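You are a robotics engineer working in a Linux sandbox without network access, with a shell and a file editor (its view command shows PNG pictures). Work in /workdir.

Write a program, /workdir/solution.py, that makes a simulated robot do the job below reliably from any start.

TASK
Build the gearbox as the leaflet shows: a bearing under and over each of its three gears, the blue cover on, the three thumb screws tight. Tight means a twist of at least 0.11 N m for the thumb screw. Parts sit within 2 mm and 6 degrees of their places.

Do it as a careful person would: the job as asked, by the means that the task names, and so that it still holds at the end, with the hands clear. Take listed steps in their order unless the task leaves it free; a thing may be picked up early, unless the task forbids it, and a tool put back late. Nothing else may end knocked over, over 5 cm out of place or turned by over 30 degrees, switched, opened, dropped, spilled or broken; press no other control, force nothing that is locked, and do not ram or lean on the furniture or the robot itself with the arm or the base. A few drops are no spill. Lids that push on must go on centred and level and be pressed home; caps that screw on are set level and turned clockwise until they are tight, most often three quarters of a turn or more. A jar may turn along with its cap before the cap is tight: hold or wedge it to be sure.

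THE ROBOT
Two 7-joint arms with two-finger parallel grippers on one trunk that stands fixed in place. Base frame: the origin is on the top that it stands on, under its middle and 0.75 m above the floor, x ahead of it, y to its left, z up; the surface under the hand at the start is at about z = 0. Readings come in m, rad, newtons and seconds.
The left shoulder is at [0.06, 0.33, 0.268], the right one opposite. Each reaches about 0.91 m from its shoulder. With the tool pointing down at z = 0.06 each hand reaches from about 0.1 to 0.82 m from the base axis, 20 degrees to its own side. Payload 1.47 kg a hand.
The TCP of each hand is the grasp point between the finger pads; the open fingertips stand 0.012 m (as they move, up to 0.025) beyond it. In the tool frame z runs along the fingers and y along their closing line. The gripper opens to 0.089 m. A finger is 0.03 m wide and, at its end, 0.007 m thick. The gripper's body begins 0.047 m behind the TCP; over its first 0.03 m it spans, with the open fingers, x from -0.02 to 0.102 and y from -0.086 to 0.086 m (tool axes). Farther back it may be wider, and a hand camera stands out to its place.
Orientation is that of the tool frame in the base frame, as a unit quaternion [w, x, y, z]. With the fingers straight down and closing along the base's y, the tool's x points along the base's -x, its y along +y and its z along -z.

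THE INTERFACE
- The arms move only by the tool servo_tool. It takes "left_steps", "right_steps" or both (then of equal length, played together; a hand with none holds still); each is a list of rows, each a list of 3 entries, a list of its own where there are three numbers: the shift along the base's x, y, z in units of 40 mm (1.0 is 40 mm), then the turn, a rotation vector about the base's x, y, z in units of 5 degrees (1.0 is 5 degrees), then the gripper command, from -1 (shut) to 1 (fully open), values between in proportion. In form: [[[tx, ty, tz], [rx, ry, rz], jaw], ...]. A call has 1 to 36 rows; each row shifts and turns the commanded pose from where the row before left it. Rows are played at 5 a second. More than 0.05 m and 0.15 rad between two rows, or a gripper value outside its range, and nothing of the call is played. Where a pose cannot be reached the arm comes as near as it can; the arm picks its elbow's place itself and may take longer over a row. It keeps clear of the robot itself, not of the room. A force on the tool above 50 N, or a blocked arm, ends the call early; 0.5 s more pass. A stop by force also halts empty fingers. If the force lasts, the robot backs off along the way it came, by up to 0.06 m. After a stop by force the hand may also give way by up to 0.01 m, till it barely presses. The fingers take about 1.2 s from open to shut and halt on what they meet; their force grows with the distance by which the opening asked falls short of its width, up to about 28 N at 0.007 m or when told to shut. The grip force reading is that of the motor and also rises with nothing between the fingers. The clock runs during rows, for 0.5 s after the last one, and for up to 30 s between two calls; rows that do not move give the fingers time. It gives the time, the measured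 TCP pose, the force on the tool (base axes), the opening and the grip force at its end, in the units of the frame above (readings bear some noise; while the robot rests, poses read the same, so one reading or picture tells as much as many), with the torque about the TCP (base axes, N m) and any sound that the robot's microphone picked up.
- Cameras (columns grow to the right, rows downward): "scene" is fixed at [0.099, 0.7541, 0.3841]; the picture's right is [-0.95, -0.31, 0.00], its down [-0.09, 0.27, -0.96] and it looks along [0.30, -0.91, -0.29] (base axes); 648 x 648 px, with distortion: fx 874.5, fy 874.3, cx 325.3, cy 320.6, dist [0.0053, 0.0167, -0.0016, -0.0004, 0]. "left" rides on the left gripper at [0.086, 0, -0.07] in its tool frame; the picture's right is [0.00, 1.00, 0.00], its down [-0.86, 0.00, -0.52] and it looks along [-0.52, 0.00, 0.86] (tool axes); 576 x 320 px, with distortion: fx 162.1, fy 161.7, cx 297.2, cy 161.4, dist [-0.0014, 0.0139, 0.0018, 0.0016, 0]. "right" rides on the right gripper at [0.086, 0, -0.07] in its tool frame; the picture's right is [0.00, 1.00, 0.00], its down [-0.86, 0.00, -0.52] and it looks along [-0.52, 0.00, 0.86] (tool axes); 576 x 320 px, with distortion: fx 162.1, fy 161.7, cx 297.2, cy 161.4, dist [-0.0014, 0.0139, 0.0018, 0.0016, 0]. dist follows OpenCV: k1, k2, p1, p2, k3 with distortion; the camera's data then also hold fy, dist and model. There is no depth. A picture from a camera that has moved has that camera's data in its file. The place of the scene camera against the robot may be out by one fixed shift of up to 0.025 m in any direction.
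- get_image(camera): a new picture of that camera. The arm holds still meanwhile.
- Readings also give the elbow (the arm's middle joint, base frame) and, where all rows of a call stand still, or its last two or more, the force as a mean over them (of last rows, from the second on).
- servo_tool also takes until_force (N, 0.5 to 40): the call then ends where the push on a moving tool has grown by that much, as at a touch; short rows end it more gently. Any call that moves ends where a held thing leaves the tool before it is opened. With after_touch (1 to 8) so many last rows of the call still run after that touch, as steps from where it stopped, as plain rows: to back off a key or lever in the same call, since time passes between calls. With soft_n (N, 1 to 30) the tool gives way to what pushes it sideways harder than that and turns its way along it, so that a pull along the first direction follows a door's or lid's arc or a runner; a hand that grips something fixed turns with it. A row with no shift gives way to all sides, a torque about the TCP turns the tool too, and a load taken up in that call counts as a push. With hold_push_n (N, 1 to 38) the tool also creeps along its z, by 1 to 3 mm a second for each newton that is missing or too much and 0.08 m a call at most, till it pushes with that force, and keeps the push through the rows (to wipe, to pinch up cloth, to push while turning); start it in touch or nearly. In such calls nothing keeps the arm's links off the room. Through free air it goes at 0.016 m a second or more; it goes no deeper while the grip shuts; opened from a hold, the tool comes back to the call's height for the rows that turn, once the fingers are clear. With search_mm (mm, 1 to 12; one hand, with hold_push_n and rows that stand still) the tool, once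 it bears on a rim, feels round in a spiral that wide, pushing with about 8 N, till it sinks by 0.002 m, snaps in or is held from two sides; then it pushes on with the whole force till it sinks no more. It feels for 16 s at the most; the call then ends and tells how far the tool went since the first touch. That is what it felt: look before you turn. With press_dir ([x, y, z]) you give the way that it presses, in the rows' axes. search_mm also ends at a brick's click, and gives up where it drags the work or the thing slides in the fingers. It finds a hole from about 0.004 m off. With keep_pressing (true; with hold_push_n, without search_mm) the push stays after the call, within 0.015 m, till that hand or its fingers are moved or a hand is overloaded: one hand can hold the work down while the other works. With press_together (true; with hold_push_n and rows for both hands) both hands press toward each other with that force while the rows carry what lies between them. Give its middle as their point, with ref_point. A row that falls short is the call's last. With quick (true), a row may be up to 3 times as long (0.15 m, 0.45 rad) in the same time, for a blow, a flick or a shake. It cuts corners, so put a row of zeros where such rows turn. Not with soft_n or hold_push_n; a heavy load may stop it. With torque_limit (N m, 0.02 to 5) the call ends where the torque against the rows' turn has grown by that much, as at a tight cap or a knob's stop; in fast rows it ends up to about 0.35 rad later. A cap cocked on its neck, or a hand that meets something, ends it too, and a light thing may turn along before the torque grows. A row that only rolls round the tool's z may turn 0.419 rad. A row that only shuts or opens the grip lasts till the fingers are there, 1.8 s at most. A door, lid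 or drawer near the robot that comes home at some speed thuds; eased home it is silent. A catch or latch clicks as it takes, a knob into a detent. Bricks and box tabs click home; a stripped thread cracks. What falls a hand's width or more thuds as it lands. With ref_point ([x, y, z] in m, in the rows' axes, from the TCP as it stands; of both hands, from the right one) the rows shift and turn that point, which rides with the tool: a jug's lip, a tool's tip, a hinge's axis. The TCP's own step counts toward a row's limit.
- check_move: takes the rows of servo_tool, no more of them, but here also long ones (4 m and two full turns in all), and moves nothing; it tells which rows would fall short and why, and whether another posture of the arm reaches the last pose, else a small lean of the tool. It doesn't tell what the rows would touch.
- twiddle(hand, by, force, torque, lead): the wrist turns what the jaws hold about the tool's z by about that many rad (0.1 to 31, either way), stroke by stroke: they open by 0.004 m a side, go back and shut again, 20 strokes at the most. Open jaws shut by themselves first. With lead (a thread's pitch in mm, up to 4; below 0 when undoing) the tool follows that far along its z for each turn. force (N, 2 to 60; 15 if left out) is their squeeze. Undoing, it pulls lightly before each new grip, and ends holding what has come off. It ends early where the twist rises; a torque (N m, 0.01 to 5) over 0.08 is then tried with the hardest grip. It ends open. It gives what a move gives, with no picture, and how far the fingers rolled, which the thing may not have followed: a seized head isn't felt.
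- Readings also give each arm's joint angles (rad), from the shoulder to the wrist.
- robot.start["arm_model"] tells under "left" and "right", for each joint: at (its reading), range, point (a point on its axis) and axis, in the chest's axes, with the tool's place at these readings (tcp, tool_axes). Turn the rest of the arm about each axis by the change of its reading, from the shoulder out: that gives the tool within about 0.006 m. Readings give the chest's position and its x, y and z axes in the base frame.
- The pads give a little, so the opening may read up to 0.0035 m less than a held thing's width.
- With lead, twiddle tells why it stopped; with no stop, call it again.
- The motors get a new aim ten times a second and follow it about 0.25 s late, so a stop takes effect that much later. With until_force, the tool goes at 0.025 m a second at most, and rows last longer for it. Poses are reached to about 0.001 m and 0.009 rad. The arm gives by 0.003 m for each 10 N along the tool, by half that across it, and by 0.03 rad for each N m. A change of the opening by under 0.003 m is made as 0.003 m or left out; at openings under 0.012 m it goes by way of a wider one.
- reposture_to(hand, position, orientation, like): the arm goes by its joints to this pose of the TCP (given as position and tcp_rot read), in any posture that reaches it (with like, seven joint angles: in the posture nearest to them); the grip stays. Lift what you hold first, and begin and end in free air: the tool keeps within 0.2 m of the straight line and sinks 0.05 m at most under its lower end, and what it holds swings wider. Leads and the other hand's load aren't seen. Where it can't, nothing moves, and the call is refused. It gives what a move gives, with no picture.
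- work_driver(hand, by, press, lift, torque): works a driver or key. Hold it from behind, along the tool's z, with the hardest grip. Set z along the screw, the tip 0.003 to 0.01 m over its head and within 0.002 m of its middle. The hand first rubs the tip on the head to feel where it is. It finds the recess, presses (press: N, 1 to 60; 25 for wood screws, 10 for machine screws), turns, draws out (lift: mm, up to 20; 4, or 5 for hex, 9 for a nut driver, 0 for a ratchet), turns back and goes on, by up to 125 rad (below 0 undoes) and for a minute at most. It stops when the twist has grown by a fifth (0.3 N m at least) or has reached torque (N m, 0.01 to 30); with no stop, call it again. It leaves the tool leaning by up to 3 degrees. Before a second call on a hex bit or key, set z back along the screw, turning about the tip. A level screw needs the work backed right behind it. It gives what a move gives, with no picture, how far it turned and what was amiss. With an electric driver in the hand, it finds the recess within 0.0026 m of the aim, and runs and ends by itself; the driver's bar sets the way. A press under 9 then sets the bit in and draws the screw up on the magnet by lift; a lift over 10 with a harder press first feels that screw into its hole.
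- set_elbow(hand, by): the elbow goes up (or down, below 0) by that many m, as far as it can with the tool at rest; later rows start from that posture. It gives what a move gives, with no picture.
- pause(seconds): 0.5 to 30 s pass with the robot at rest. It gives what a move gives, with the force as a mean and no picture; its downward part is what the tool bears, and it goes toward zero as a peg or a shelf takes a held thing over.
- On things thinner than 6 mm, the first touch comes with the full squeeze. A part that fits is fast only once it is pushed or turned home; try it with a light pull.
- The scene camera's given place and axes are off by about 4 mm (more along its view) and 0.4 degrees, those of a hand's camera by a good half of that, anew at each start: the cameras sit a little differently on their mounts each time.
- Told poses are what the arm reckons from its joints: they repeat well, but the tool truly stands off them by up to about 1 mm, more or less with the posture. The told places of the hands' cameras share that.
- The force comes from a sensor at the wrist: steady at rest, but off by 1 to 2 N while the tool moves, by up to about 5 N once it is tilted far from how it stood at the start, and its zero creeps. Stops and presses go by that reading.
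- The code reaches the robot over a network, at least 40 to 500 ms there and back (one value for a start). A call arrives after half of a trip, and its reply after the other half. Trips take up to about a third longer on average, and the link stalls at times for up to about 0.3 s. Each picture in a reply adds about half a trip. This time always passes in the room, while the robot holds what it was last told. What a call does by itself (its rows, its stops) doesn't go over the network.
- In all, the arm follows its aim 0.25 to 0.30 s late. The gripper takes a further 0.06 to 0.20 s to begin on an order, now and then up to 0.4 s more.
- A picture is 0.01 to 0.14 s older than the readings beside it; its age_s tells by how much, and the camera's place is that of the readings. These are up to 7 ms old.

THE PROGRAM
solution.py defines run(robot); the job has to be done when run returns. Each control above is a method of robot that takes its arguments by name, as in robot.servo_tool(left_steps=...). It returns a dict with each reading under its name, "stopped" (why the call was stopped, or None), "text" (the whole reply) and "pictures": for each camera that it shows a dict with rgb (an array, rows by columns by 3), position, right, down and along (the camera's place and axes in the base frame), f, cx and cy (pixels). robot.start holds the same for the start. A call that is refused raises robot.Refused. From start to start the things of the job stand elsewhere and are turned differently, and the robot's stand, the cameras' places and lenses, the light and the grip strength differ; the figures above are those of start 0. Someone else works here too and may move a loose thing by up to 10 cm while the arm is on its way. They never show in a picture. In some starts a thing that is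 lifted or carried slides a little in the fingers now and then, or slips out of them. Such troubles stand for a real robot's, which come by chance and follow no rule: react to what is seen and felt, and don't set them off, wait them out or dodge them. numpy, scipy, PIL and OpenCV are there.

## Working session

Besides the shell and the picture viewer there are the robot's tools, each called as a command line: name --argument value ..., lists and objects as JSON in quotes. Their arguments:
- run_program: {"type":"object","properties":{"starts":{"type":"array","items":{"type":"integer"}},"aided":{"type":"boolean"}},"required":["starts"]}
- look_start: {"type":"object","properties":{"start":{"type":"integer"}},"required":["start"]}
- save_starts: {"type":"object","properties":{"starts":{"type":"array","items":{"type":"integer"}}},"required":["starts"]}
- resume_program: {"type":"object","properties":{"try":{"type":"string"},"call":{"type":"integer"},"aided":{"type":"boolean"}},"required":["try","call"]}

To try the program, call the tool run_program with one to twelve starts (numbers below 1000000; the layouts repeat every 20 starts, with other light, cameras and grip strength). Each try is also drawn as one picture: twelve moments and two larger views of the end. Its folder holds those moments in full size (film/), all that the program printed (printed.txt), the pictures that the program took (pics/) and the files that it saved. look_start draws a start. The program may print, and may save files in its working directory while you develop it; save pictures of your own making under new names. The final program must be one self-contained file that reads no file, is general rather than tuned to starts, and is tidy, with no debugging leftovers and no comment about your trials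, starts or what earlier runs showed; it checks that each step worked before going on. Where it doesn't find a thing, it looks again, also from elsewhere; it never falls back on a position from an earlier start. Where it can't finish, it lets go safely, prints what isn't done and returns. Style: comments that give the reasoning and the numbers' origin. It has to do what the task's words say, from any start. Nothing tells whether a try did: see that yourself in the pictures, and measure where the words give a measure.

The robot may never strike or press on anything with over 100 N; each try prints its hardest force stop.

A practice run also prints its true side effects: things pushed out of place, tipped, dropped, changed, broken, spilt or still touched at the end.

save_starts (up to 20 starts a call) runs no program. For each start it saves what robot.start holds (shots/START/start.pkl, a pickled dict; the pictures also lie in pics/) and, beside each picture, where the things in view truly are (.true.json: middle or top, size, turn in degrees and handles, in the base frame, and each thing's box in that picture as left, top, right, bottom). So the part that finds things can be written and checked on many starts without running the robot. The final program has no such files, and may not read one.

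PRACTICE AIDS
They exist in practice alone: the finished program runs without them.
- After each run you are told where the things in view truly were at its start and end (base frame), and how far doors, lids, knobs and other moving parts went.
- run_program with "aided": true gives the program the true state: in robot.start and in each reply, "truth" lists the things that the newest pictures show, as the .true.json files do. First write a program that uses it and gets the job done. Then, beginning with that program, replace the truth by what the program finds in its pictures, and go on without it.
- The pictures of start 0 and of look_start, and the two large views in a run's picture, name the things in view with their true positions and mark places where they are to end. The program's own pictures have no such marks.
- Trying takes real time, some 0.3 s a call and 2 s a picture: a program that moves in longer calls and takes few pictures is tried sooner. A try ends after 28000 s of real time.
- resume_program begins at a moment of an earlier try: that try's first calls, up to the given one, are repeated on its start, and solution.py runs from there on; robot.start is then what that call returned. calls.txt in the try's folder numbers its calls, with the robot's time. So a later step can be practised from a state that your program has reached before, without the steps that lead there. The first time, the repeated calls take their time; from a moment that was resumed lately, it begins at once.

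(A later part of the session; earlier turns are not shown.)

```bash
cd /workdir && cat src/30_vision.py src/40_room.py
```

```text
# --------------------------------------------------------------------------------- vision

def greenish(rgb):
    """Where a picture shows the mat.  Ratios of the colours do not change with the light."""
    r, g, b = np.log(cv2.GaussianBlur(rgb.astype(np.float32), (0, 0), 0.8) + 4).transpose(2, 0, 1)
    return (g - r > 0.12) & (g - b > 0.04) & (g - b < 1.1 * (g - r))


def as_complex(pairs):
    return np.ascontiguousarray(pairs, np.float32).view(np.complex64)[..., 0]


def as_pairs(numbers):
    return numbers[..., None].view(np.float32)


def eighth(doubled):
    """Which of eight directions an edge has, from its doubled angle."""
    return np.round(np.angle(doubled) * 4 / np.pi).astype(int) % 8


def sample(image, uv):
    """The image's values at any array of pixel places; 0 outside it."""
    count = uv.size // 2
    rows = np.zeros((count // 1024 + 1, 1024, 2), np.float32)  # remap takes 32767 a side at most
    rows.reshape(-1, 2)[:count] = uv.reshape(-1, 2)
    values = cv2.remap(image, rows, None, cv2.INTER_LINEAR)
    return values.reshape(-1, *image.shape[2:])[:count].reshape(uv.shape[:-1] + image.shape[2:])


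def told_camera(picture):
    """The camera's pose in the base frame, as the robot tells it."""
    axes = np.array([picture["right"], picture["down"], picture["along"]]).T
    return Pose(np.multiply(picture["position"], 1000), Rotation.from_matrix(axes).as_matrix())


class View:
    """A picture, the pose of its camera, and the maps that are worked out from it."""

    def __init__(self, picture, pose):
        self.rgb, self.pose = picture["rgb"], pose
        self.focal = np.array([picture["f"], picture.get("fy", picture["f"])])
        self.centre = np.array([picture["cx"], picture["cy"]])
        self.lens = np.array(picture.get("dist", np.zeros(5)), float)
        self.free = np.zeros(self.rgb.shape[:2], np.float32)  # 1 where nothing is in the way
        self.free[3:-3, 3:-3] = 1
        self.relief = None                                    # things that may hide others
        self.known = np.zeros((8, *self.free.shape), np.uint8)  # their edges, by direction
        self.novel = np.ones_like(self.free)                  # 0 where the picture shows such an edge
        self.registered = False
        # In the logarithm an edge is as strong in shade as in light; 25 keeps grain in the
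        # darkest parts from counting as edges.
        tone = cv2.GaussianBlur(np.log(self.rgb.astype(np.float32) + 25), (0, 0), 0.6)
        # Changes of hue count for more than changes of brightness, which glints and shadows make too.
        stressed = tone + 2 * (tone - tone.mean(2, keepdims=True))
        self.slopes = [cv2.Scharr(stressed, -1, dx, 1 - dx, scale=1 / 32) for dx in (1, 0)]
        gx, gy = self.slopes
        xx, yy, xy = (cv2.GaussianBlur(np.mean(m, 2), (0, 0), 0.7) for m in (gx * gx, gy * gy, gx * gy))
        self.faint = max(0.03, 2.5 * float(np.sqrt(np.median(xx + yy))))
        # Edge directions as doubled angles: length 1 on a clear edge and 0 on an even surface.
        edges = np.dstack([xx - yy, 2 * xy]) / (xx + yy + self.faint ** 2)[..., None]
        self.edges = as_complex(cv2.GaussianBlur(edges, (0, 0), 0.8))

    def project(self, points):
        q = (np.asarray(points) - self.pose.p) @ self.pose.R
        depth = np.maximum(q[..., 2], 1e-3)
        x, y = np.clip(q[..., 0] / depth, -4, 4), np.clip(q[..., 1] / depth, -4, 4)
        k1, k2, p1, p2, k3 = self.lens
        r2 = x * x + y * y
        gain = 1 + r2 * (k1 + r2 * (k2 + r2 * k3))
        bent = np.stack([x * gain + 2 * p1 * x * y + p2 * (r2 + 2 * x * x),
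                         y * gain + 2 * p2 * x * y + p1 * (r2 + 2 * y * y)], -1)
        return np.where((r2 < 6)[..., None], bent * self.focal + self.centre, -100)

    def sees(self, points):
        return sample(self.free, self.project(points)) > 0.99

    def hide(self, points, margin=2):
        """Marks what lies behind a convex thing as not seen."""
        uv = self.project(points)
        uv = uv[uv[:, 0] != -100]
        if len(uv) > 2:
            hull = cv2.convexHull(np.round(uv).astype(np.int32))
            cv2.fillConvexPoly(self.free, hull, 0)
            cv2.polylines(self.free, [hull], True, 0, 2 * margin + 1)

    def discount(self, things):
        """Keeps the edges of known things from passing for another's.  Edges that cross them still count."""
        uv, along = (np.concatenate(m) for m in zip(*(self.showing(thing.shape, thing.pose)[1:] for thing in things)))
        strokes = np.round(8 * np.stack([uv - 1.3 * along, uv + 1.3 * along], 1)).astype(np.int32)
        self.known = np.zeros_like(self.known)
        for index, layer in enumerate(self.known):
            parallel = (as_complex(unit(along)) ** 2 * np.exp(-0.25j * np.pi * index)).real > 0.7
            cv2.polylines(layer, strokes[parallel], False, 1, 2, shift=3)
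        unknown = 1 - np.take_along_axis(self.known, eighth(-self.edges)[None], 0)[0]
        self.novel = self.novel * unknown

    def ridges(self):
        """For x and for y: how much brighter the mat is than beside it, at 0.5 mm steps along
        that axis in each 10 mm strip, and where the mat shows at all."""
        xs, ys = (np.arange(-h, h + 0.1, 0.5) for h in BOARD_HALF)
        uv = self.project(np.stack(np.broadcast_arrays(xs[:, None], ys, MAT), -1)).astype(np.float32)
        mat = cv2.erode(greenish(self.rgb) * self.free, np.ones((3, 3)))
        grey = np.log(self.rgb.astype(np.float32).mean(2) + 4)
        grey, mat = cv2.remap(grey, uv, None, cv2.INTER_CUBIC), cv2.remap(mat, uv, None, cv2.INTER_LINEAR)
        for image, clear in ((grey, mat > 0.9), (grey.T, mat.T > 0.9)):
            strips = (len(image), -1, 20)
            profile = image[:, :-1].reshape(strips)[:, :, 3:18].mean(2)
            yield (ndimage.gaussian_filter1d(profile, 1.3, 0) - ndimage.gaussian_filter1d(profile, 3, 0),
                   ndimage.minimum_filter1d(clear[:, :-1].reshape(strips).all(2), 17, 0))

    def grid_offset(self):
        """By how much the grid appears shifted, up to 25 mm: every fifth line is a bolder one."""
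        offset = np.zeros(3)
        for axis, (ridge, clear) in enumerate(self.ridges()):
            phase = (np.arange(len(ridge)) - int(2 * BOARD_HALF[axis])) % 100
            folded = np.bincount(phase, np.sum(ridge * clear, 1)) / (np.bincount(phase, clear.sum(1)) + 5)
            offset[axis] = wrap(3.6 * np.argmax(folded + np.tile(folded.reshape(5, 20).mean(0), 5))) / 7.2
        return offset

    def grid_lines(self, reach):
        """Each visible 10 mm piece of a grid line: its axis, its true place, where it appears."""
        found, n = [], round(reach * 2)
        for axis, (ridge, clear) in enumerate(self.ridges()):
            lines = np.arange(20, len(ridge) - 19, 20)
            window = ridge[lines[:, None] + np.arange(-n, n + 1)]
            best = window.argmax(1)
            i, j = np.nonzero(clear[lines] & (best > 0) & (best < 2 * n) & (window.max(1) > 0.003))
            k = best[i, j]
            place = lines[i] / 2 - BOARD_HALF[axis]
            appears = np.full((len(i), 3), MAT)
            appears[:, axis] = place + (k - n + peak_offset(*(window[i, k + d, j] for d in (-1, 0, 1)))) / 2
            appears[:, 1 - axis] = j * 10 + 5 - BOARD_HALF[1 - axis]
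            found.append((np.full(len(i), axis), place, appears))
        return [np.concatenate(column) for column in zip(*found)]

    def align(self, prior, reaches):
        """Moves the camera until the grid lines fall in place.  Gives how many pieces of line then
        lie where they should, or 0 if that is not most of them."""
        expected = self.pose
        for reach in reaches:
            axis, place, appears = self.grid_lines(reach)
            if min(np.sum(axis == 0), np.sum(axis == 1)) < 30:
                return 0
            across, ray, row = np.eye(3)[axis], appears - self.pose.p, np.arange(len(axis))
            pixel = 1 / np.linalg.norm(self.project(appears + across) - self.project(appears), axis=1)
            sigma = np.hypot(0.2 * pixel, 0.15)
            slide = across - Z * (ray[row, axis] / ray[:, 2])[:, None]
            J = np.hstack([slide, np.cross(ray, slide)]) / sigma[:, None]
            miss = (place - appears[row, axis]) / sigma
            step = robust_step(J, miss, 0.2, prior, self.pose.step_from(expected), max(2, 1.2 * reach))
            self.pose = self.pose.nudged(step)
        matched = abs(miss - J @ step) < 1.2
        return matched.sum() * (matched.mean() > 0.5)

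    def register(self, rough):
        """Corrects the camera's pose by the grid.  It is known to 1.5 mm beforehand, or, if `rough`,
        not even to within one square; a wrong height then puts the far lines out of step, so
        several heights are tried."""
        expected, trials = self.pose, [(0, self.pose)]
        for rise in (0, -3, 3, -6, 6) if rough else (0,):
            self.pose = expected.moved(Z * rise)
            if rough:
                self.pose = self.pose.moved(-self.grid_offset())
            matched = self.align(stiffness(5, 0.8), (4.5, 3.5, 2, 2)) if rough else self.align(stiffness(1.5, 0.25), (3.5, 2))
            trials.append((matched, self.pose))
        matched, self.pose = max(trials, key=lambda trial: trial[0])
        self.registered = bool(matched)
        return self.registered

    def outline(self, shape, p, R):
        """A shape's edge points, their pixels, 1 mm along the edge in pixels, and which show."""
        points, tangents, seen = shape.outline(p, R, self.pose.p)
        uv = self.project(points)
        return points, uv, (self.project(points + 0.2 * tangents) - uv) * 5, seen

    def showing(self, shape, pose):
        """The same for one pose, and only for the points that lie in the picture and are not hidden."""
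        points, uv, along, seen = self.outline(shape, pose.p[None], pose.R[None])
        seen &= np.all((uv > 0) & (uv < self.free.shape[::-1]), -1) & (abs(along).max(-1) < 20)
        if self.relief:
            seen &= ~self.relief.hides(points[0], self.pose.p)
        return points[seen], uv[seen], along[seen]

    def probe(self, shape, pose, offsets):
        """For each visible edge point: its place, its normal, whether no known edge runs there, and,
        at each offset across it (in pixels), how steeply the picture changes and how clearly that
        is an edge of the right direction (-1 to 1)."""
        points, uv, along = self.showing(shape, pose)
        free = sample(self.free, uv) > 0.99
        points, uv, along = points[free], uv[free], along[free]
        column, row = np.round(uv).astype(int).T
        novel = self.known[eighth(as_complex(along) ** 2), row, column] == 0
        normals = unit(along[:, ::-1] * (-1, 1))
        probes = uv[:, None] + normals[:, None] * np.reshape(offsets, (-1, 1))
        # Three samples a third of a gear tooth apart smooth the teeth away.
        gx, gy = (sum(sample(g, probes + k * along[:, None]) for k in (-1.05, 0, 1.05)) / 3 for g in self.slopes)
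        nx, ny = normals.T[..., None, None]
        across, lengthwise = np.mean((gx * nx + gy * ny) ** 2, 2), np.mean((gx * ny - gy * nx) ** 2, 2)
        return points, normals, novel, np.sqrt(across), (across - lengthwise) / (across + lengthwise + self.faint ** 2)


def agreement(shape, pose, views):
    """How well the pictures' edges follow the outline: 0 by chance, toward 1 on the part."""
    probes = [view.probe(shape, pose, [0]) for view in views]
    clear = np.concatenate([[]] + [clear[novel, 0] for _, _, novel, _, clear in probes])
    return float(clear.sum() / max(len(clear), 30))


def likeness(shape, pose, views):
    """The agreement, but no more than twice that of the stretches that run across the main
    direction: a few long straight edges would otherwise pass for a part seen from its side."""
    crossing = [[]]
    for view in views:
        _, normals, _, _, clear = view.probe(shape, pose, [0])
        direction = as_complex(normals) ** 2
        main = direction @ np.maximum(clear[:, 0], 0)
        crossing.append(clear[(direction * np.conj(main)).real < 0, 0])
    crossing = np.concatenate(crossing)
    return min(agreement(shape, pose, views), 2 * float(crossing.sum()) / max(len(crossing), 15))


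def fit(shape, pose, views, shift, tilt, axes=np.eye(3)):
    """The pose near the given one that lays the outline best on the pictures' edges.

    shift (mm) and tilt (degrees) say how far off the pose may be, along and about `axes`.
    Polished parts are full of glints that would trap a nearest-edge fit, so steps are drawn at
    random, and their spread is narrowed round the best ones.
    """
    pivot, random = Pose(shape.middle), np.random.default_rng(0)
    now = first = pose @ pivot
    sigma = np.r_[np.broadcast_to(shift, 3), np.radians(np.broadcast_to(tilt, 3))]
    basis = np.kron(np.eye(2), axes) * sigma
    offsets = np.arange(-7, 7.1, 0.25)
    done = np.zeros(6)
    for spread in (1.0, 0.25):
        J, merit = [np.zeros((0, 6))], [np.zeros((0, len(offsets)))]
        for view in views:
            points, normals, novel, slope, clear = view.probe(shape, now @ pivot.inverse(), offsets)
            crest = slope / (ndimage.maximum_filter1d(slope, 9, 1) + 1e-6)
            merit.append(np.maximum(clear, 0) * slope ** 0.3 * crest ** 3 * (0.4 + 0.6 * novel[:, None]))
            moves = view.project(points + 0.1 * np.eye(3)[:, None]) - view.project(points)
            pull = 10 * np.sum(moves * normals, 2).T
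            J.append(np.hstack([pull, np.cross(points - now.p, pull)]))
        J, merit = np.vstack(J) @ basis, np.vstack(merit).astype(np.float32)
        mean, scatter = np.zeros(6), spread * np.eye(6)
        for _ in range(7 if len(J) else 0):
            steps = mean + random.standard_normal((500, 6)) @ scatter.T
            places = np.dstack(np.broadcast_arrays(4 * (steps @ J.T - offsets[0]), np.arange(len(J))))
            score = sample(merit, places).sum(1) - 0.4 * np.sum((done + steps) ** 2, 1)
            best = steps[np.argsort(-score)[:25]]
            mean, scatter = best.mean(0), np.linalg.cholesky(1.3 * np.cov(best.T) + 1e-8 * np.eye(6))
        done += mean
        now = first.nudged(basis @ done)
    return now @ pivot.inverse()

# ------------------------------------------------------------------------------- the room

class Thing:
    """A part and where it was last seen."""

    def __init__(self, shape, pose, score=1.0):
        self.shape, self.pose, self.score = shape, pose, score
        self.failed = []  # hand poses in which taking it did not work

    @property
    def middle(self):
        return self.pose(self.shape.middle)


def ground(points):
    """The height of the board or the table under points."""
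    return MAT * np.all(abs(np.asarray(points)[..., :2]) <= BOARD_HALF, -1)


def fixtures(places, steps, bore=0):
    shape = Turned("fixture", steps, [(bore, h, 1) for h in steps[0][1:] if bore])
    return [Thing(shape, Pose((*place, MAT))) for place in places]


# What is fixed to the board: the posts with their pins, the pegs round the housing and the rims
# of its pockets, three sleeves and three rings.
FIXTURES = (fixtures(SMALL_POSTS, [(7.5, 0, 8), (4.7, 8, 11)]) + fixtures(LARGE_POSTS, [(10, 0, 8), (7.2, 8, 11)])
            + fixtures([(s * x, y) for s in (-1, 1) for x, y in ((35.6, 28), (25.3, 53), (21, -56))], [(4, 0, 8)])
            + fixtures([TOP_SEAT, IDLER_SEAT], [(10.8, 3, 7)], 9.7) + fixtures([DIFF_SEAT], [(13.3, 3, 7)], 12.2)
            + fixtures([(-95, y) for y in (-55, 0, 55)], [(6.5, 0, 14)], 2.3) + fixtures([(0, 135)], [(11.5, 0, 5)], 7.6)
            + fixtures([(85, 135)], [(9, 0, 5)], 5.2) + fixtures([(-15, 205)], [(9, 0, 7)], 5.2))


def blocks_of(things):
    return [thing.pose(block) for thing in things for block in thing.shape.blocks]


class Relief:
    """The height of whatever stands at each place, in 1 mm cells, to keep the hands off it."""

    CORNER, SIZE = np.array([-520, -800]), (1100, 1600)

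    def __init__(self, things):
        x, y = np.arange(self.SIZE[0])[:, None] + self.CORNER[0], np.arange(self.SIZE[1]) + self.CORNER[1]
        # The leaflet leans back from a foot 20 mm behind the board; there is a bin to the left
        # and a wall to the right.
        self.heights = np.float32(np.clip((x - 160) / 0.728, 0, 270)) * (abs(y) < 270)
        self.heights[(y > 420) & (x > -165)] = 115
        self.heights[:, y < -635] = 900
        for block in [PLANK] + blocks_of(FIXTURES + things):
            self.add(block)
        self.widened = {}

    def add(self, block):
        cells = np.clip(np.round(block[:, :2] - self.CORNER), 0, np.subtract(self.SIZE, 1)).astype(np.int32)
        low, high = cells.min(0), cells.max(0) + 1
        patch = np.zeros(high - low, np.float32)
        cv2.fillConvexPoly(patch, cv2.convexHull((cells - low)[:, ::-1].copy()), float(block[:, 2].max()))
        window = self.heights[low[0]:high[0], low[1]:high[1]]
        np.maximum(window, patch, out=window)

    def headroom(self, points, margin):
        """How far the points are above everything that lies within `margin` mm to their side."""
        if margin not in self.widened:
            disc = cv2.getStructuringElement(cv2.MORPH_ELLIPSE, (2 * margin + 1,) * 2)
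            self.widened[margin] = cv2.dilate(self.heights, disc)
        cells = np.round(points[..., 1::-1] - self.CORNER[::-1])
        return (points[..., 2] - sample(self.widened[margin], cells)).min(-1)

    def hides(self, points, eye):
        """Which of the points have something between them and the eye."""
        rays = points[:, None] + unit(eye - points)[:, None] * np.reshape((2, 4, 7, 11, 16, 22, 29, 37), (-1, 1))
        return self.headroom(rays, 0) < -0.5


@functools.lru_cache(None)
def hand_points(opening):
    """Points all over the fingers, and all over the rest of the hand, in the tool frame."""
    return (np.concatenate([box(*b, spacing=4) for b in finger_boxes(opening)]),
            np.concatenate([box(*b, spacing=14) for b in hand_boxes(opening)]))
```

```bash
cd /workdir && cat src/50_arm.py
```

```text
# -------------------------------------------------------------------------------- the arms

FULLY_OPEN = 88.7
TRAVEL_GAP = 10          # mm kept from everything on the way, beside and below
TALLEST_PART = 56        # less the gap, this still clears a top shaft that stands on the board
ALL_BUT_THIRD = np.arange(7) != 2


def upright_hand(yaw):
    """Fingers down, with the camera looking toward the bearing `yaw`."""
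    return turn(Z, yaw) @ HAND_DOWN


def lean_and_yaw(R):
    """A hand's orientation as a lean from straight down (a rotation vector) and a yaw."""
    lean = swing(-Z, R[:, 2])
    return rotation_vector(lean), bearing_of(-lean.T @ R[:, 0])


def straight(start, goal, pace=35.0):
    """Poses along a line, no farther apart than a row of servo_tool may be."""
    step = goal.step_from(start)
    count = int(max(np.linalg.norm(step[:3]) / pace, np.linalg.norm(step[3:]) / 0.13)) + 1
    return [start.nudged(step * (i + 1) / count) for i in range(count)]


def aloft(pose):
    """The pose raised until the hand may sink by 50 mm, as in a change of posture, and touch nothing."""
    return pose.moved(Z * max(0.0, 125 - pose(np.concatenate(hand_points(0)))[:, 2].min()))


BALL = np.concatenate([on_circle(np.arange(0, 360, 45)) * np.cos(a) - Z * np.sin(a) for a in (0, 0.5, 1, np.pi / 2)])


class Joints:
    """An arm's chain of joints in the base frame, to foresee where its links will be."""

    def __init__(self, start, side):
        model, chest = start["arm_model"][side], np.multiply(start["chest position"], 1000)
        self.at, self.range = np.array(model["at"]), np.array(model["range"])
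        self.points, self.axes = np.multiply(model["point"], 1000) + chest, unit(np.array(model["axis"]))
        self.tool = Pose(np.multiply(model["tcp"], 1000) + chest,
                         Rotation.from_matrix(np.transpose(model["tool_axes"])).as_matrix())

    def posture(self, angles):
        """A point on each joint's axis, the axes, and the tool's pose."""
        link, points, axes = Pose(), [], []
        turns = Rotation.from_rotvec(self.axes * (angles - self.at)[:, None]).as_matrix()
        for point, axis, R in zip(self.points, self.axes, turns):
            points.append(link(point)), axes.append(link.R @ axis)
            link = link @ Pose(point - R @ point, R)
        return np.array(points), np.array(axes), link @ self.tool

    def toward(self, angles, goal, steps=3, moving=1):
        """Like the robot, it reaches a nearby pose with the least motion of the (moving) joints."""
        for _ in range(steps):
            points, axes, tool = self.posture(angles)
            J = np.vstack([np.cross(axes, tool.p - points).T, axes.T]) * moving
            step = J.T @ np.linalg.solve(J @ J.T + 1e-6 * np.eye(6), goal.step_from(tool))
            angles = angles + step / max(1, 2 * abs(step).max())
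        return angles

    def unwound(self, angles):
        """The posture that holds the tool in the same pose with the third joint at 0."""
        seed = np.r_[angles[0] + angles[2], 0, 0, angles[3], 0, angles[5:]]
        return self.toward(seed, self.posture(angles)[2], 20, ALL_BUT_THIRD)

    def underside(self, angles):
        """Points round the forearm and the wrist, which are about 130 mm thick, and round the
        elbow, which bulges out by as much to the side."""
        points, axes, _ = self.posture(angles)
        forearm = points[5] + np.outer((0, 70, 140, 210, 280), unit(axes[4] * (axes[4] @ (points[3] - points[5]))))
        centres = np.r_[forearm, points[3] + np.outer((-55, 55), axes[3]), points[6:]]
        return (centres[:, None] + BALL * np.reshape((85, 75, 65, 65, 65, 80, 80, 60), (-1, 1, 1))).reshape(-1, 3)


class Arm:
    """One arm with its gripper and its camera.  Its poses are given in the board's frame."""

    def __init__(self, robot, side):
        self.robot, self.side, self.sign = robot, side, 1 if side == "left" else -1
        self.frame = Pose()        # the robot's base as seen from the board
        self.error = np.zeros(6)   # by how much the arm's own reckoning is out just here
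        self.height_error = 0.0    # the part of that which a touch has shown
        self.asked = FULLY_OPEN    # the opening last asked for
        self.load = None           # the Thing in the fingers, with its pose in the tool frame
        self.grip = None           # the Grip that holds it
        self.gripped = 0.0         # the opening at which the fingers closed on it
        self.read(robot.start)
        self.mount = self.told.inverse() @ told_camera(robot.start["pictures"][side])
        self.joints = Joints(robot.start, side)
        self.foot = self.joints.points[0] * (1, 1, 0)
        self.columns = self.foot * np.array([(1, 1, 1), (1, -1, 1), (0, 0, 0)])  # both feet and the trunk

    def read(self, reply):
        w, *xyz = reply[self.side + "_tcp_rot"]
        self.told = Pose(np.multiply(reply[self.side + "_position"], 1000),
                         Rotation.from_quat([*xyz, w]).as_matrix())
        self.opening = 1000 * reply[self.side + "_gripper_width"]
        self.angles = np.array(reply[self.side + "_joint angles"])
        self.twist = reply[self.side + "_torque"][2]  # against a clockwise turn, seen from above
        self.reply = reply
        return reply["stopped"]

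    @property
    def pose(self):
        return (self.frame @ self.told).nudged(self.error)

    def snap(self):
        view = View(self.robot.get_image(camera=self.side)["pictures"][self.side], self.pose @ self.mount)
        for corners in finger_boxes(self.opening) + hand_boxes(self.opening)[:5]:
            view.hide(self.pose(box(*corners)))
        for (x, y, _), radius in zip(self.columns, (68, 68, 90)):  # bolts there look like parts
            view.hide(self.frame(np.r_[ring(x, y, radius, 0), ring(x, y, radius, 60)]))
        return view

    def pose_in(self, view):
        return view.pose @ self.mount.inverse()

    def look(self, rough=False):
        """Takes a picture, and corrects the hand's pose by the grid in it.  The height is left
        alone: the arm reckons that to 0.3 mm, the camera only to 1 mm."""
        view = self.snap()
        if view.register(rough):
            self.error = self.pose_in(view).step_from(self.frame @ self.told)
            self.error[2] = self.height_error
        return view

    def rows(self, poses, opening):
        jaw = float(np.clip(2 * opening / FULLY_OPEN - 1, -1, 1))
        steps = [b.step_from(a).reshape(2, 3) @ self.frame.R for a, b in zip([self.pose] + poses, poses)]
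        return [[(shift / 40).tolist(), (np.degrees(spin) / 5).tolist(), jaw] for shift, spin in steps]

    def play(self, poses, opening=None, **options):
        """Moves through the poses, one row each; gives the reason if the robot stopped early."""
        if opening is not None:
            self.asked = opening
        rows = self.rows(poses, self.asked)
        for i in range(0, len(rows), 36):
            stopped = self.read(self.robot.servo_tool(**{self.side + "_steps": rows[i:i + 36]}, **options))
            if self.load and self.asked == 0 and ("left the tool" in str(stopped) or self.opening < 2):
                lost, self.load = self.load, None
                raise Setback("the %s slipped out of the fingers" % lost.shape.name)
            if stopped:
                return stopped
        return None

    def foresee(self, poses, relief, angles):
        """Whether the joints allow this way, with the elbow high and the links clear of things."""
        base = self.frame.inverse()
        for pose in poses:
            before, angles = angles, self.joints.toward(angles, base @ pose)
            spare = np.minimum(angles - self.joints.range[:, 0], self.joints.range[:, 1] - angles)
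            if (np.any((spare < 0.06) & (abs(angles) > abs(before))) or abs(angles - before).max() > 0.45
                    or self.joints.posture(angles)[0][3, 2] < 370
                    or relief.headroom(self.frame(self.joints.underside(angles)), TRAVEL_GAP) < TRAVEL_GAP):
                return False
        return True

    def allowed(self, poses):
        """Asks the robot, which knows its own body; it takes 36 rows, so they are thinned out."""
        rows = self.rows(poses[::-1][::len(poses) // 36 + 1][::-1], self.asked)
        return "fall short" not in self.robot.check_move(**{self.side + "_steps": rows})["text"]

    def can_follow(self, poses, relief):
        return self.foresee(poses, relief, self.angles) and self.allowed(poses)

    def suits(self, way, relief):
        """Whether the joints would allow a way, if the arm came down to its start unwound."""
        angles, base, high = self.joints.unwound(self.angles), self.frame.inverse(), aloft(way[0])
        for pose in self.sweep(self.pose, high):
            angles = self.joints.toward(angles, base @ pose, moving=ALL_BUT_THIRD)
        return self.foresee(straight(high, way[0]) + way[1:], relief, angles)

    def unwind(self):
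        """With the upper arm near upright the first and third joints drift apart as the arm swings,
        until the elbow stands out to the side or a joint meets its limit.  This takes that back."""
        if abs(self.angles[2]) > 0.3 and aloft(self.pose).p[2] < self.pose.p[2] + 10:
            *xyz, w = Rotation.from_matrix(self.told.R).as_quat().tolist()
            try:
                self.read(self.robot.reposture_to(hand=self.side, position=(self.told.p / 1000).tolist(),
                                                  orientation=[w, *xyz], like=self.joints.unwound(self.angles).tolist()))
            except self.robot.Refused:
                self.read(self.robot.set_elbow(hand=self.side, by=0.2))

    def fly(self, goal, relief, opening):
        """Brings the empty hand high over a pose, and unwinds the arm every few rows on the way."""
        if aloft(self.pose).p[2] > self.pose.p[2] + 3:
            self.play(straight(self.pose, aloft(self.pose), 25.0))
        self.unwind()
        way = self.route(self.pose, aloft(goal), relief, FULLY_OPEN, None)
        for piece in (way[i:i + 12] for i in range(0, len(way), 12)):
            if not self.allowed(piece) or self.play(piece, opening) or np.linalg.norm(piece[-1].p - self.pose.p) > 12:
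                return False
            self.unwind()
        return True

    def go_aloft(self, goal, relief, opening=None):
        """The same, but close to the robot the hand has no room to turn: it may do that over the board."""
        detour = Pose(R=self.pose.R), Pose(R=goal.R), goal
        return self.fly(goal, relief, opening) or all(self.fly(pose, relief, opening) for pose in detour)

    def stage(self, way, relief, opening):
        """Goes high over the start of a way; gives whether the arm can follow it from there."""
        return (self.go_aloft(way[0], relief, opening)
                and self.can_follow(straight(self.pose, way[0]) + way[1:], relief))

    def reach(self, goal, relief, opening):
        """Brings the empty hand to a pose if the arm can follow; gives whether it got there."""
        near = abs(self.angles[2]) < 0.6 and abs(wrap(self.azimuth(goal.p) - self.azimuth(self.pose.p))) < 30
        way = self.route(self.pose, goal, relief, max(opening, self.opening), None)
        possible = (near and self.can_follow(way, relief)
                    or self.suits([goal], relief) and self.stage([goal], relief, opening))
        return possible and self.travel(goal, relief, opening)

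    def set_opening(self, opening):
        self.play([self.pose] * 3, opening)

    def shift(self, by, pace=12.0):
        return self.play(straight(self.pose, self.pose.moved(by), pace))

    def settle(self, goal, within=0.3):
        """Friction in the joints leaves each move about 0.5 mm out; small steps take that up."""
        for _ in range(4):
            miss = goal.step_from(self.pose)
            if np.linalg.norm(miss[:2]) < within and abs(miss[2]) < 2 * within \
                    and np.degrees(np.linalg.norm(miss[3:])) < 1.2 * within:
                break
            self.play(straight(self.pose, goal, 8.0) + [goal])

    def polar(self, pose):
        """Reach, azimuth, height, lean and wrist turn; the wrist cannot pass through 0 or 360."""
        out = pose.p - self.frame(self.foot)
        azimuth = bearing_of(out)
        lean, yaw = lean_and_yaw(pose.R)
        here = np.allclose(pose.p, self.pose.p)
        middle = 180 + here * self.sign * np.degrees(self.angles[6])
        return np.r_[np.linalg.norm(out[:2]), azimuth, pose.p[2], lean, middle + wrap(yaw - azimuth - middle)]

    def sweep(self, start, goal):
        """Poses from start to goal as the arm swings round its foot, never in toward it."""
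        a, b = self.polar(start), self.polar(goal)
        span = abs(b - a)
        travel = np.linalg.norm([span[0], np.radians(span[1]) * max(a[0], b[0]), span[2]])
        spin = np.hypot(abs((b - a)[[1, 6]].sum()), np.degrees(np.linalg.norm(span[3:6])))
        count = int(max(travel / 35, spin / 7.3)) + 1
        return [Pose(self.frame(self.foot) * (1, 1, 0) + on_circle(c[1]) * c[0] + Z * c[2],
                     Rotation.from_rotvec(c[3:6]).as_matrix() @ upright_hand(c[1] + c[6]))
                for c in np.linspace(a, b, count + 1)]

    def route(self, start, goal, relief, opening, load):
        """Up, across and down, as low as the things on the way allow: a part that slips out
        of the fingers then does not fall far."""
        across = self.sweep(start, goal)
        points = np.concatenate([*hand_points(round(opening)), *([load.pose(load.shape.skin)] if load else [])])
        fine = [p for a, b in zip(across, across[1:]) for p in straight(a, b, 15.0)]
        room = min(relief.headroom(p(points), TRAVEL_GAP) for p in [start] + fine)
        if np.linalg.norm((goal.p - start.p)[:2]) > 60:  # something may have been put in the way
            room = min(room, min(p(points)[:, 2].min() for p in (start, goal)) - TALLEST_PART)
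        lift = Z * np.clip(TRAVEL_GAP - room, 0, 200)
        across = [p.moved(lift) for p in across]
        if lift[2] < 1:
            return straight(start, across[1], 45.0) + across[2:] + [goal]
        # The arm trails its rows by 0.3 s; a repeated pose lets it catch up at the corners.
        return (straight(start, across[0], 20.0) + across + [across[-1]]
                + straight(across[-1], goal, 15.0) + [goal])

    def travel(self, goal, relief, opening=None):
        """Goes to a pose in free air; gives whether it got there."""
        widest = self.opening if opening is None else max(self.opening, opening)
        stopped = self.play(self.route(self.pose, goal, relief, widest, self.load), opening)
        miss = goal.step_from(self.pose)
        return not stopped and np.linalg.norm(miss[:3]) < 5 and np.linalg.norm(miss[3:]) < 0.05

    def feel_down(self, depth, force=3.0, pace=1.0):
        """Sinks by `pace` mm a row, slowly enough to stop gently; gives whether it touched."""
        return bool(self.play(straight(self.pose, self.pose.moved(-Z * depth), pace), until_force=force))

    def press_down(self, force, **options):
        self.play([self.pose] * 2, press_dir=(-Z @ self.frame.R).tolist(), hold_push_n=force, **options)

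    def azimuth(self, point):
        return bearing_of(point - self.frame(self.foot))

    def station(self, x, y, z, yaw):
        """A pose with the fingers down, given in the base frame for the left arm, mirrored for the right."""
        return self.frame @ Pose((x, y * self.sign, z), upright_hand(yaw * self.sign))

    def parking(self):
        """A pose beside the board: on the left high above the bin, on the right short of the wall."""
        return self.station(330, 470 if self.sign > 0 else min(470, 440 + self.frame.p[1]), 330, -90)
```

```bash
cd /workdir && cat src/60_finding.py src/65_grips.py
```

```text
# ---------------------------------------------------------------------- finding the parts

def without(views, blocks):
    """Copies of the views in which the given convex blocks are blanked out."""
    copies = [copy.copy(view) for view in views]
    for view in copies:
        view.free = view.free.copy()
        for block in blocks:
            view.hide(block, 1)
    return copies


def behind(views, things):
    """Copies of the views that leave out whatever the known things hide."""
    copies, relief = without(views, []), Relief(things)
    for view in copies:
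        view.relief = relief
    return copies


def among(views, things):
    """Copies of the views in which to look for something that may lie on or against known things."""
    copies = behind(views, things)
    for view in copies:
        view.discount(things + FIXTURES + [Thing(BOARD, Pose())])
    return copies


def nearest_views(views, point, count):
    showing = [view for view in views if view.sees(point + 10 * np.r_[np.eye(3), -np.eye(3)]).mean() > 0.4]
    return sorted(showing, key=lambda view: np.linalg.norm(view.pose.p - point))[:count]


def table_cells(height):
    """The bench top between the robot and the leaflet in 2 mm cells, `height` above it."""
    cells = np.stack(np.broadcast_arrays(np.arange(-300.0, 158, 2)[:, None], np.arange(-470.0, 420, 2), 0), -1)
    cells[..., 2] = ground(cells) + height
    return cells


def consensus(views, maps, cells):
    """For each cell the lower median of the maps' values, over the near views that show it."""
    values = []
    for view, image in zip(views, maps):
        uv = view.project(cells)
        shown = (sample(view.free, uv) > 0.99) & (np.linalg.norm(cells - view.pose.p, axis=-1) < 340)
        values.append(np.where(shown, sample(image, uv), np.float32(np.inf)))
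    values = np.sort(values, 0)
    count = np.isfinite(values).sum(0)
    return np.where(count > 1, np.take_along_axis(values, np.maximum(count - 1, 0)[None] // 2, 0)[0], 0)


def corners(view):
    """High where edges run in several directions, as on a part; low on grain and on long edges."""
    gx, gy = (g * (view.free * view.novel)[..., None] for g in view.slopes)
    xx, yy, xy = (cv2.GaussianBlur(np.mean(m, 2), (0, 0), 3.5) for m in (gx * gx, gy * gy, gx * gy))
    return np.sqrt(np.maximum((xx + yy) / 2 - np.hypot((xx - yy) / 2, xy), 0))


def spots(views, near, count):
    """Places at which something stands out in most pictures, the clearest first."""
    maps, found = [corners(view) for view in views], []
    for height in (7, 23):  # most parts lie low, but of a polished shaft only the top shows
        cells = table_cells(height)
        strength = cv2.GaussianBlur(consensus(views, maps, cells).astype(np.float32), (0, 0), 1.5)
        peaks = (strength == ndimage.maximum_filter(strength, 11)) & (strength > 0.012)
        if near is not None:
            peaks &= np.linalg.norm(cells[..., :2] - near[:2], axis=-1) < 170
        found += zip(strength[peaks], cells[peaks])
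    places = []
    for _, place in sorted(found, key=lambda f: -f[0]):
        if all(np.linalg.norm((place - other)[:2]) > 8 for other in places):
            places.append(place)
    return places[:count]


def leanings(tilts):
    """Rotations that tip the z axis by each of the tilts, toward bearings about 15 degrees apart."""
    return np.array([turn(on_circle(heading), tilt) for tilt in tilts
                     for heading in np.linspace(0, 360, max(1, round(24 * np.sin(np.radians(tilt)))), endpoint=False)])


def search(shape, spot, turns, views, relief, span, keep, step=2.0):
    """Rests the shape in each turn at each place near the spot; gives the best few."""
    if len(turns) > 64:  # in portions, to spare memory
        return best_of([thing for half in np.array_split(turns, 2)
                        for thing in search(shape, spot, half, views, relief, span, keep, step)], keep)
    ticks = np.arange(-span, span + 0.1, step)
    places = np.array([(spot[0] + x, spot[1] + y, 0) for x in ticks for y in ticks if np.hypot(x, y) <= span + 1])
    skin = (shape.skin[::len(shape.skin) // 80 + 1] - shape.middle) @ turns.transpose(0, 2, 1)
    middles = places - Z * relief.headroom(places[:, None] + skin[:, None], 0)[..., None]
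    centred = middles[:, len(places) // 2]
    total, count = 0, 30
    for view in views:
        # So near the spot, moving the shape only shifts its outline in the picture.
        _, uv, along, seen = view.outline(shape, centred - turns @ shape.middle, turns)
        shown = np.argsort(~seen, 1, kind="stable")[:, :seen.sum(1).max()]
        uv, along = (np.take_along_axis(as_complex(m), shown, 1) for m in (uv, unit(along) * seen[..., None]))
        shifts = as_complex(view.project(middles) - view.project(centred)[:, None])
        edges = sample(as_pairs(view.edges * view.free * (0.4 + 0.6 * view.novel)), as_pairs(uv[:, None] + shifts[:, :, None]))
        total = total - (as_complex(edges) @ np.conj(along * along)[..., None])[..., 0].real
        count = count + seen.sum(1, keepdims=True)
    score = total / count
    best = score.argmax(1)
    return [Thing(shape, Pose(middles[i, best[i]] - turns[i] @ shape.middle, turns[i]), score[i, best[i]])
            for i in np.argsort(-score.max(1))[:keep]]


def propped(skin, relief):
    """Whether there is anything but level ground for a part to lie on or lean against."""
    lowest = skin[skin[:, 2].argmin()]
    return relief.headroom(skin * (1, 1, 0) + Z * max(ground(lowest) + 1.5, lowest[2] - 2.5), 3) < 0


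def refine(shape, pose, views, relief):
    """Fits the pose freely.  If the part then rests on the ground, its height and tilt are known
    exactly, and the rest is fitted again with that.  A pose that nothing holds up is doubted."""
    pose = fit(shape, pose, views, 1.5, 4)
    tilt, floor = angle_between(pose.axis, Z), ground(pose(shape.middle))
    free = Thing(shape, pose, likeness(shape, pose, views) * (1.0 if propped(pose(shape.skin), relief) else 0.7))
    resting = []
    for rest in shape.rests:
        flat = Pose(free.middle, turn(unit(np.cross(Z, pose.axis)), rest - tilt) @ pose.R) @ Pose(-shape.middle)
        sunk = floor - flat(shape.skin)[:, 2].min()
        if abs(rest - tilt) < 10 and abs(sunk) < 3.5:
            flat = fit(shape, flat.moved(Z * sunk), views, (1.5, 1.5, 0), (0, 0, 4))
            resting.append(Thing(shape, flat, likeness(shape, flat, views)))
    return max(resting + [free], key=lambda thing: thing.score * (0.88 if thing is free else 1))


def best_of(things, count):
    return sorted(things, key=lambda thing: -thing.score)[:count]


NUDGES = np.array([turn(X, a) @ turn(Y, b) for a in (-6, 0, 6) for b in (-6, 0, 6)])


def rough_places(shape, spot, turns, views, relief, span):
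    """A coarse search, and a fine one round each of its best results."""
    poses = [search(shape, rough.middle, rough.pose.R @ NUDGES, views, relief, 4, 1, 1.0)[0].pose
             for rough in search(shape, spot, turns, views, relief, span, 4)]
    return best_of([Thing(shape, pose, likeness(shape, pose, views)) for pose in poses], 4)


def locate(shape, spot, turns, views, relief, span):
    return best_of([refine(shape, rough.pose, views, relief)
                    for rough in rough_places(shape, spot, turns, views, relief, span)], 1)[0]


def find_cover(views, relief):
    """The cover is the one large blue thing; its long axis leaves two ways round to try."""
    cells = table_cells(COVER_TOP)
    tones = (np.log(view.rgb.astype(np.float32) + 25).transpose(2, 0, 1) for view in views)
    blue = [np.float32(np.minimum(b - r - 0.2, b - g) > 0.12) for r, g, b in tones]
    labels, count = ndimage.label(consensus(views, blue, cells) > 0.5)
    sizes = np.bincount(labels.ravel(), minlength=2)[1:]
    if sizes.max() < 500:  # a third of its top
        return None
    patch = cells[labels == 1 + sizes.argmax()]
    spot = patch.mean(0)
    heading = bearing_of(np.linalg.svd(patch[:, :2] - spot[:2], full_matrices=False)[2][0])
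    spins = turn(Z, heading + np.add.outer((-90, 90), (-8, -4, 0, 4, 8)).ravel())
    near = nearest_views(views, spot, 6)
    turns = (leanings((0, 10, 20, 30))[:, None] @ spins).reshape(-1, 3, 3)
    return locate(COVER, spot, turns, near, relief, 10)


ANY_TURN = leanings((0, 20, 40, 70, 90, 110, 140, 160, 180))
RECOGNISED = 0.42  # parts score 0.5 to 0.8, and the best chance likenesses about 0.35


def recognise(views, wanted, known, mistaken, near):
    """Finds the wanted shapes (a list, with repeats) among what is not known already, nor known
    to be a mistake; with `near`, only round that place."""
    wanted, found = list(wanted), []

    def take(thing):
        if thing and thing.shape in wanted and thing.score > RECOGNISED and all(
                np.linalg.norm(thing.middle - other.middle) > 9 for other in known + mistaken + found):
            wanted.remove(thing.shape)
            found.append(thing)

    for shape, posts in ((SMALL_BEARING, SMALL_POSTS), (LARGE_BEARING, LARGE_POSTS)):
        for post in posts if shape in wanted else ():
            close = nearest_views(views, np.array([*post, POST_TOP]), 5)
            pose = fit(shape, Pose((*post, POST_TOP)), close, (0.5, 0.5, 0), 0)
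            take(Thing(shape, pose, agreement(shape, pose, close)))
    if COVER in wanted:
        take(find_cover(views, Relief(known + found)))
    # Clear cases first: once they are blanked out, the faint ones have less to compete with.
    # Most parts lie in the open, but one that fell may lie on or against something.
    for least, in_the_open in ((0.6, True), (0.5, True), (0.55, False), (RECOGNISED, True), (RECOGNISED, False)):
        shapes = [shape for shape in dict.fromkeys(wanted) if shape is not COVER]
        if not shapes:
            break
        clear = without(among(views, known + found), blocks_of(FIXTURES + known + found) if in_the_open else [])
        relief, places = Relief(known + found), spots(clear, near, 16 if in_the_open else 28)
        if least == RECOGNISED and not in_the_open:  # what lies on a known thing may not stand out from it
            places += spots(views, near, 30)
        places = [(spot, nearest_views(clear, spot, 6)) for spot in places]
        guesses = []
        for shape in shapes:
            span = 8 + shape.radius // 3 + shape.length // 8
            rough = [rough_places(shape, spot, ANY_TURN, close, relief, span)[0]
                     for spot, close in places if len(close) > 1]
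            guesses += [refine(shape, guess.pose, nearest_views(clear, guess.middle, 6), relief)
                        for guess in best_of(rough, 2 + 2 * wanted.count(shape))]
        earlier = len(found)
        for guess in best_of(guesses, None):
            # What a better guess has explained no longer counts for this one.
            close = without(nearest_views(clear, guess.middle, 6), blocks_of(found[earlier:]))
            if guess.score > least and np.mean([v.sees(guess.pose(guess.shape.skin)) for v in close] or 0) > 0.35:
                take(guess)
    return found

# ---------------------------------------------------------------------------------- grips

class Grip:
    """A way to hold a part: across `width`, with the point `at` of the part lying `aside` from the
    pads' middle and `depth` above their ends, and the hand pitched and spun against the part.
    An endwise grip closes along the part's axis."""

    def __init__(self, width, at, depth, aside=0.0, pitch=0.0, spin=0.0, endwise=False):
        self.width, self.at, self.endwise, self.cost = width, np.array(at, float), endwise, 3.0 * endwise
        R = turn(Y, pitch) @ HAND_DOWN @ turn(Z, -spin) @ turn(X, 90 * endwise)
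        self.held = Pose((aside, 0, fingertip(width) - depth), R) @ Pose(-self.at)

    def tool(self, pose, spin=0.0):
        """The hand's pose on a part at `pose`; at spin 0 it closes along the part's y."""
        return pose @ Pose(R=turn(Z, spin)) @ self.held.inverse()

    def opening(self, gap):
        return max(self.width + 2 * gap, 14.0)  # below 12 mm the gripper opens wide first


# The stretches by which each part can be taken: width between the pads, from, to.  The pads
# close on a gear's pitch circle.
BANDS = {SMALL_BEARING: [(19, 0, 7)], LARGE_BEARING: [(24, 0, 7)], IDLER_GEAR: [(27, 0, 10)],
         IDLER_SHAFT: [(9.6, 14, 24), (9.6, 7, 17)], DIFF_GEAR: [(14.6, 17, 33), (49, 7, 17)],
         TOP_SHAFT: [(9.6, 17, 29), (6.4, 29, 44), (19, 7, 17)], SCREW: [(16, 26, 36), (4, 4, 16)]}


@functools.lru_cache(None)
def any_grips(shape):
    """Grips at all pitches, out to the pads' corners, that get a firm hold of a stretch.  They
    come in families of one stretch and pitch, the firmest of each first."""
    if shape is COVER:
        return [[Grip(14, (0, 1.2, 32), 11.5, spin=spin)] for spin in (90, -90)]
    families = []
    for (width, low, high), pitch in itertools.product(BANDS[shape], range(-165, 181, 15)):
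        family = []
        for aside, depth in itertools.product((-12, -10, -7, 0, 7, 10, 12), (2.5, 4, 5.5, 8)):
            grip = Grip(width, Z * (low + high) / 2, depth, aside, pitch)
            line = grip.held(Z * np.arange(low, high, 0.25)[:, None])
            bearing = 0.25 * np.sum((abs(line[:, 0]) < 14.2) & (line[:, 2] < fingertip(width) - 0.8))
            if bearing > 4.5 and not shape.contains(grip.held.inverse()(hand_points(round(width + 4))[0]), 0.8):
                grip.cost = 3.5 - 0.3 * min(bearing, 10) - 0.05 * depth
                family.append(grip)
        families.append(sorted(family, key=lambda grip: grip.cost))
    # Where there is no room beside a part that lies or stands on edge, there may be at its ends.
    for spin in (0, 180):
        families.append([Grip(shape.length, shape.middle, depth, aside, spin=spin, endwise=True)
                         for depth in (5, 2.5, 0)[:2 + shape.reversible] for aside in (0, -10, 10)])
    return families


def level_spin(pose):
    """The spin at which the fingers close along a level line."""
    return bearing_of(pose.R[2, :2]) if angle_between(pose.axis, Z) % 180 > 1 else -bearing_of(pose.R[:, 0])


def approach(tool):
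    """Downward, as far as that keeps the pads in their planes."""
    return unit(-Z + tool.R[:, 1] * tool.R[2, 1])


def hand_room(tool, opening, relief):
    """How well a hand fits among the things about it: 0 (not), 1 (just) or 2 (with ease)."""
    fingers, rest = (tool(points) for points in hand_points(round(opening)))
    if abs(tool.R[2, 1]) > 0.1:  # it does not come straight down
        fingers, rest = (p - approach(tool) * np.reshape((0, 10, 20), (-1, 1, 1)) for p in (fingers, rest))
    if relief.headroom(fingers, 1).min() < 0.9 or relief.headroom(rest, 5).min() < 4:
        return 0
    return 1 + (relief.headroom(fingers, 4).min() > 0.9 and relief.headroom(rest, 12).min() > 10)


OUT_OF_REACH = 50
HAND_HULL = np.concatenate([box(*b, spacing=45) for b in finger_boxes(40) + hand_boxes(40)[4:7]])


def strain(arm, tool):
    """How far a pose is from those that suit the arm: 0 if it is easy, about 8 at its limits."""
    tool = arm.frame.inverse() @ tool
    wrist = tool(-Z * 247) * (1, 1, 0)  # the wrist's bend lies 247 mm behind the TCP
    reach, from_other, _ = np.linalg.norm(wrist - arm.columns, axis=1)
    twist = abs(wrap(lean_and_yaw(tool.R)[1] - bearing_of(wrist - arm.foot) - 180))
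    # Depending on how they are turned, the robot holds the wrist up to 175 mm off the other arm's
    # foot, and the hand up to 80 mm off either foot and 95 mm off the trunk.
    hand = np.linalg.norm(tool(HAND_HULL)[:, None] * (1, 1, 0) - arm.columns, axis=2) - (80, 80, 95)
    room = np.array([from_other - 175, hand.min()])
    return ((max(0, 280 - reach) / 30) ** 2 + (max(0, reach - 560) / 52) ** 2 + (max(0, twist - 110) / 22) ** 2
            + np.sum((np.maximum(20 - room, 0) / 9) ** 2) + OUT_OF_REACH * (room.min() < -28 or not 170 < reach < 710))
```

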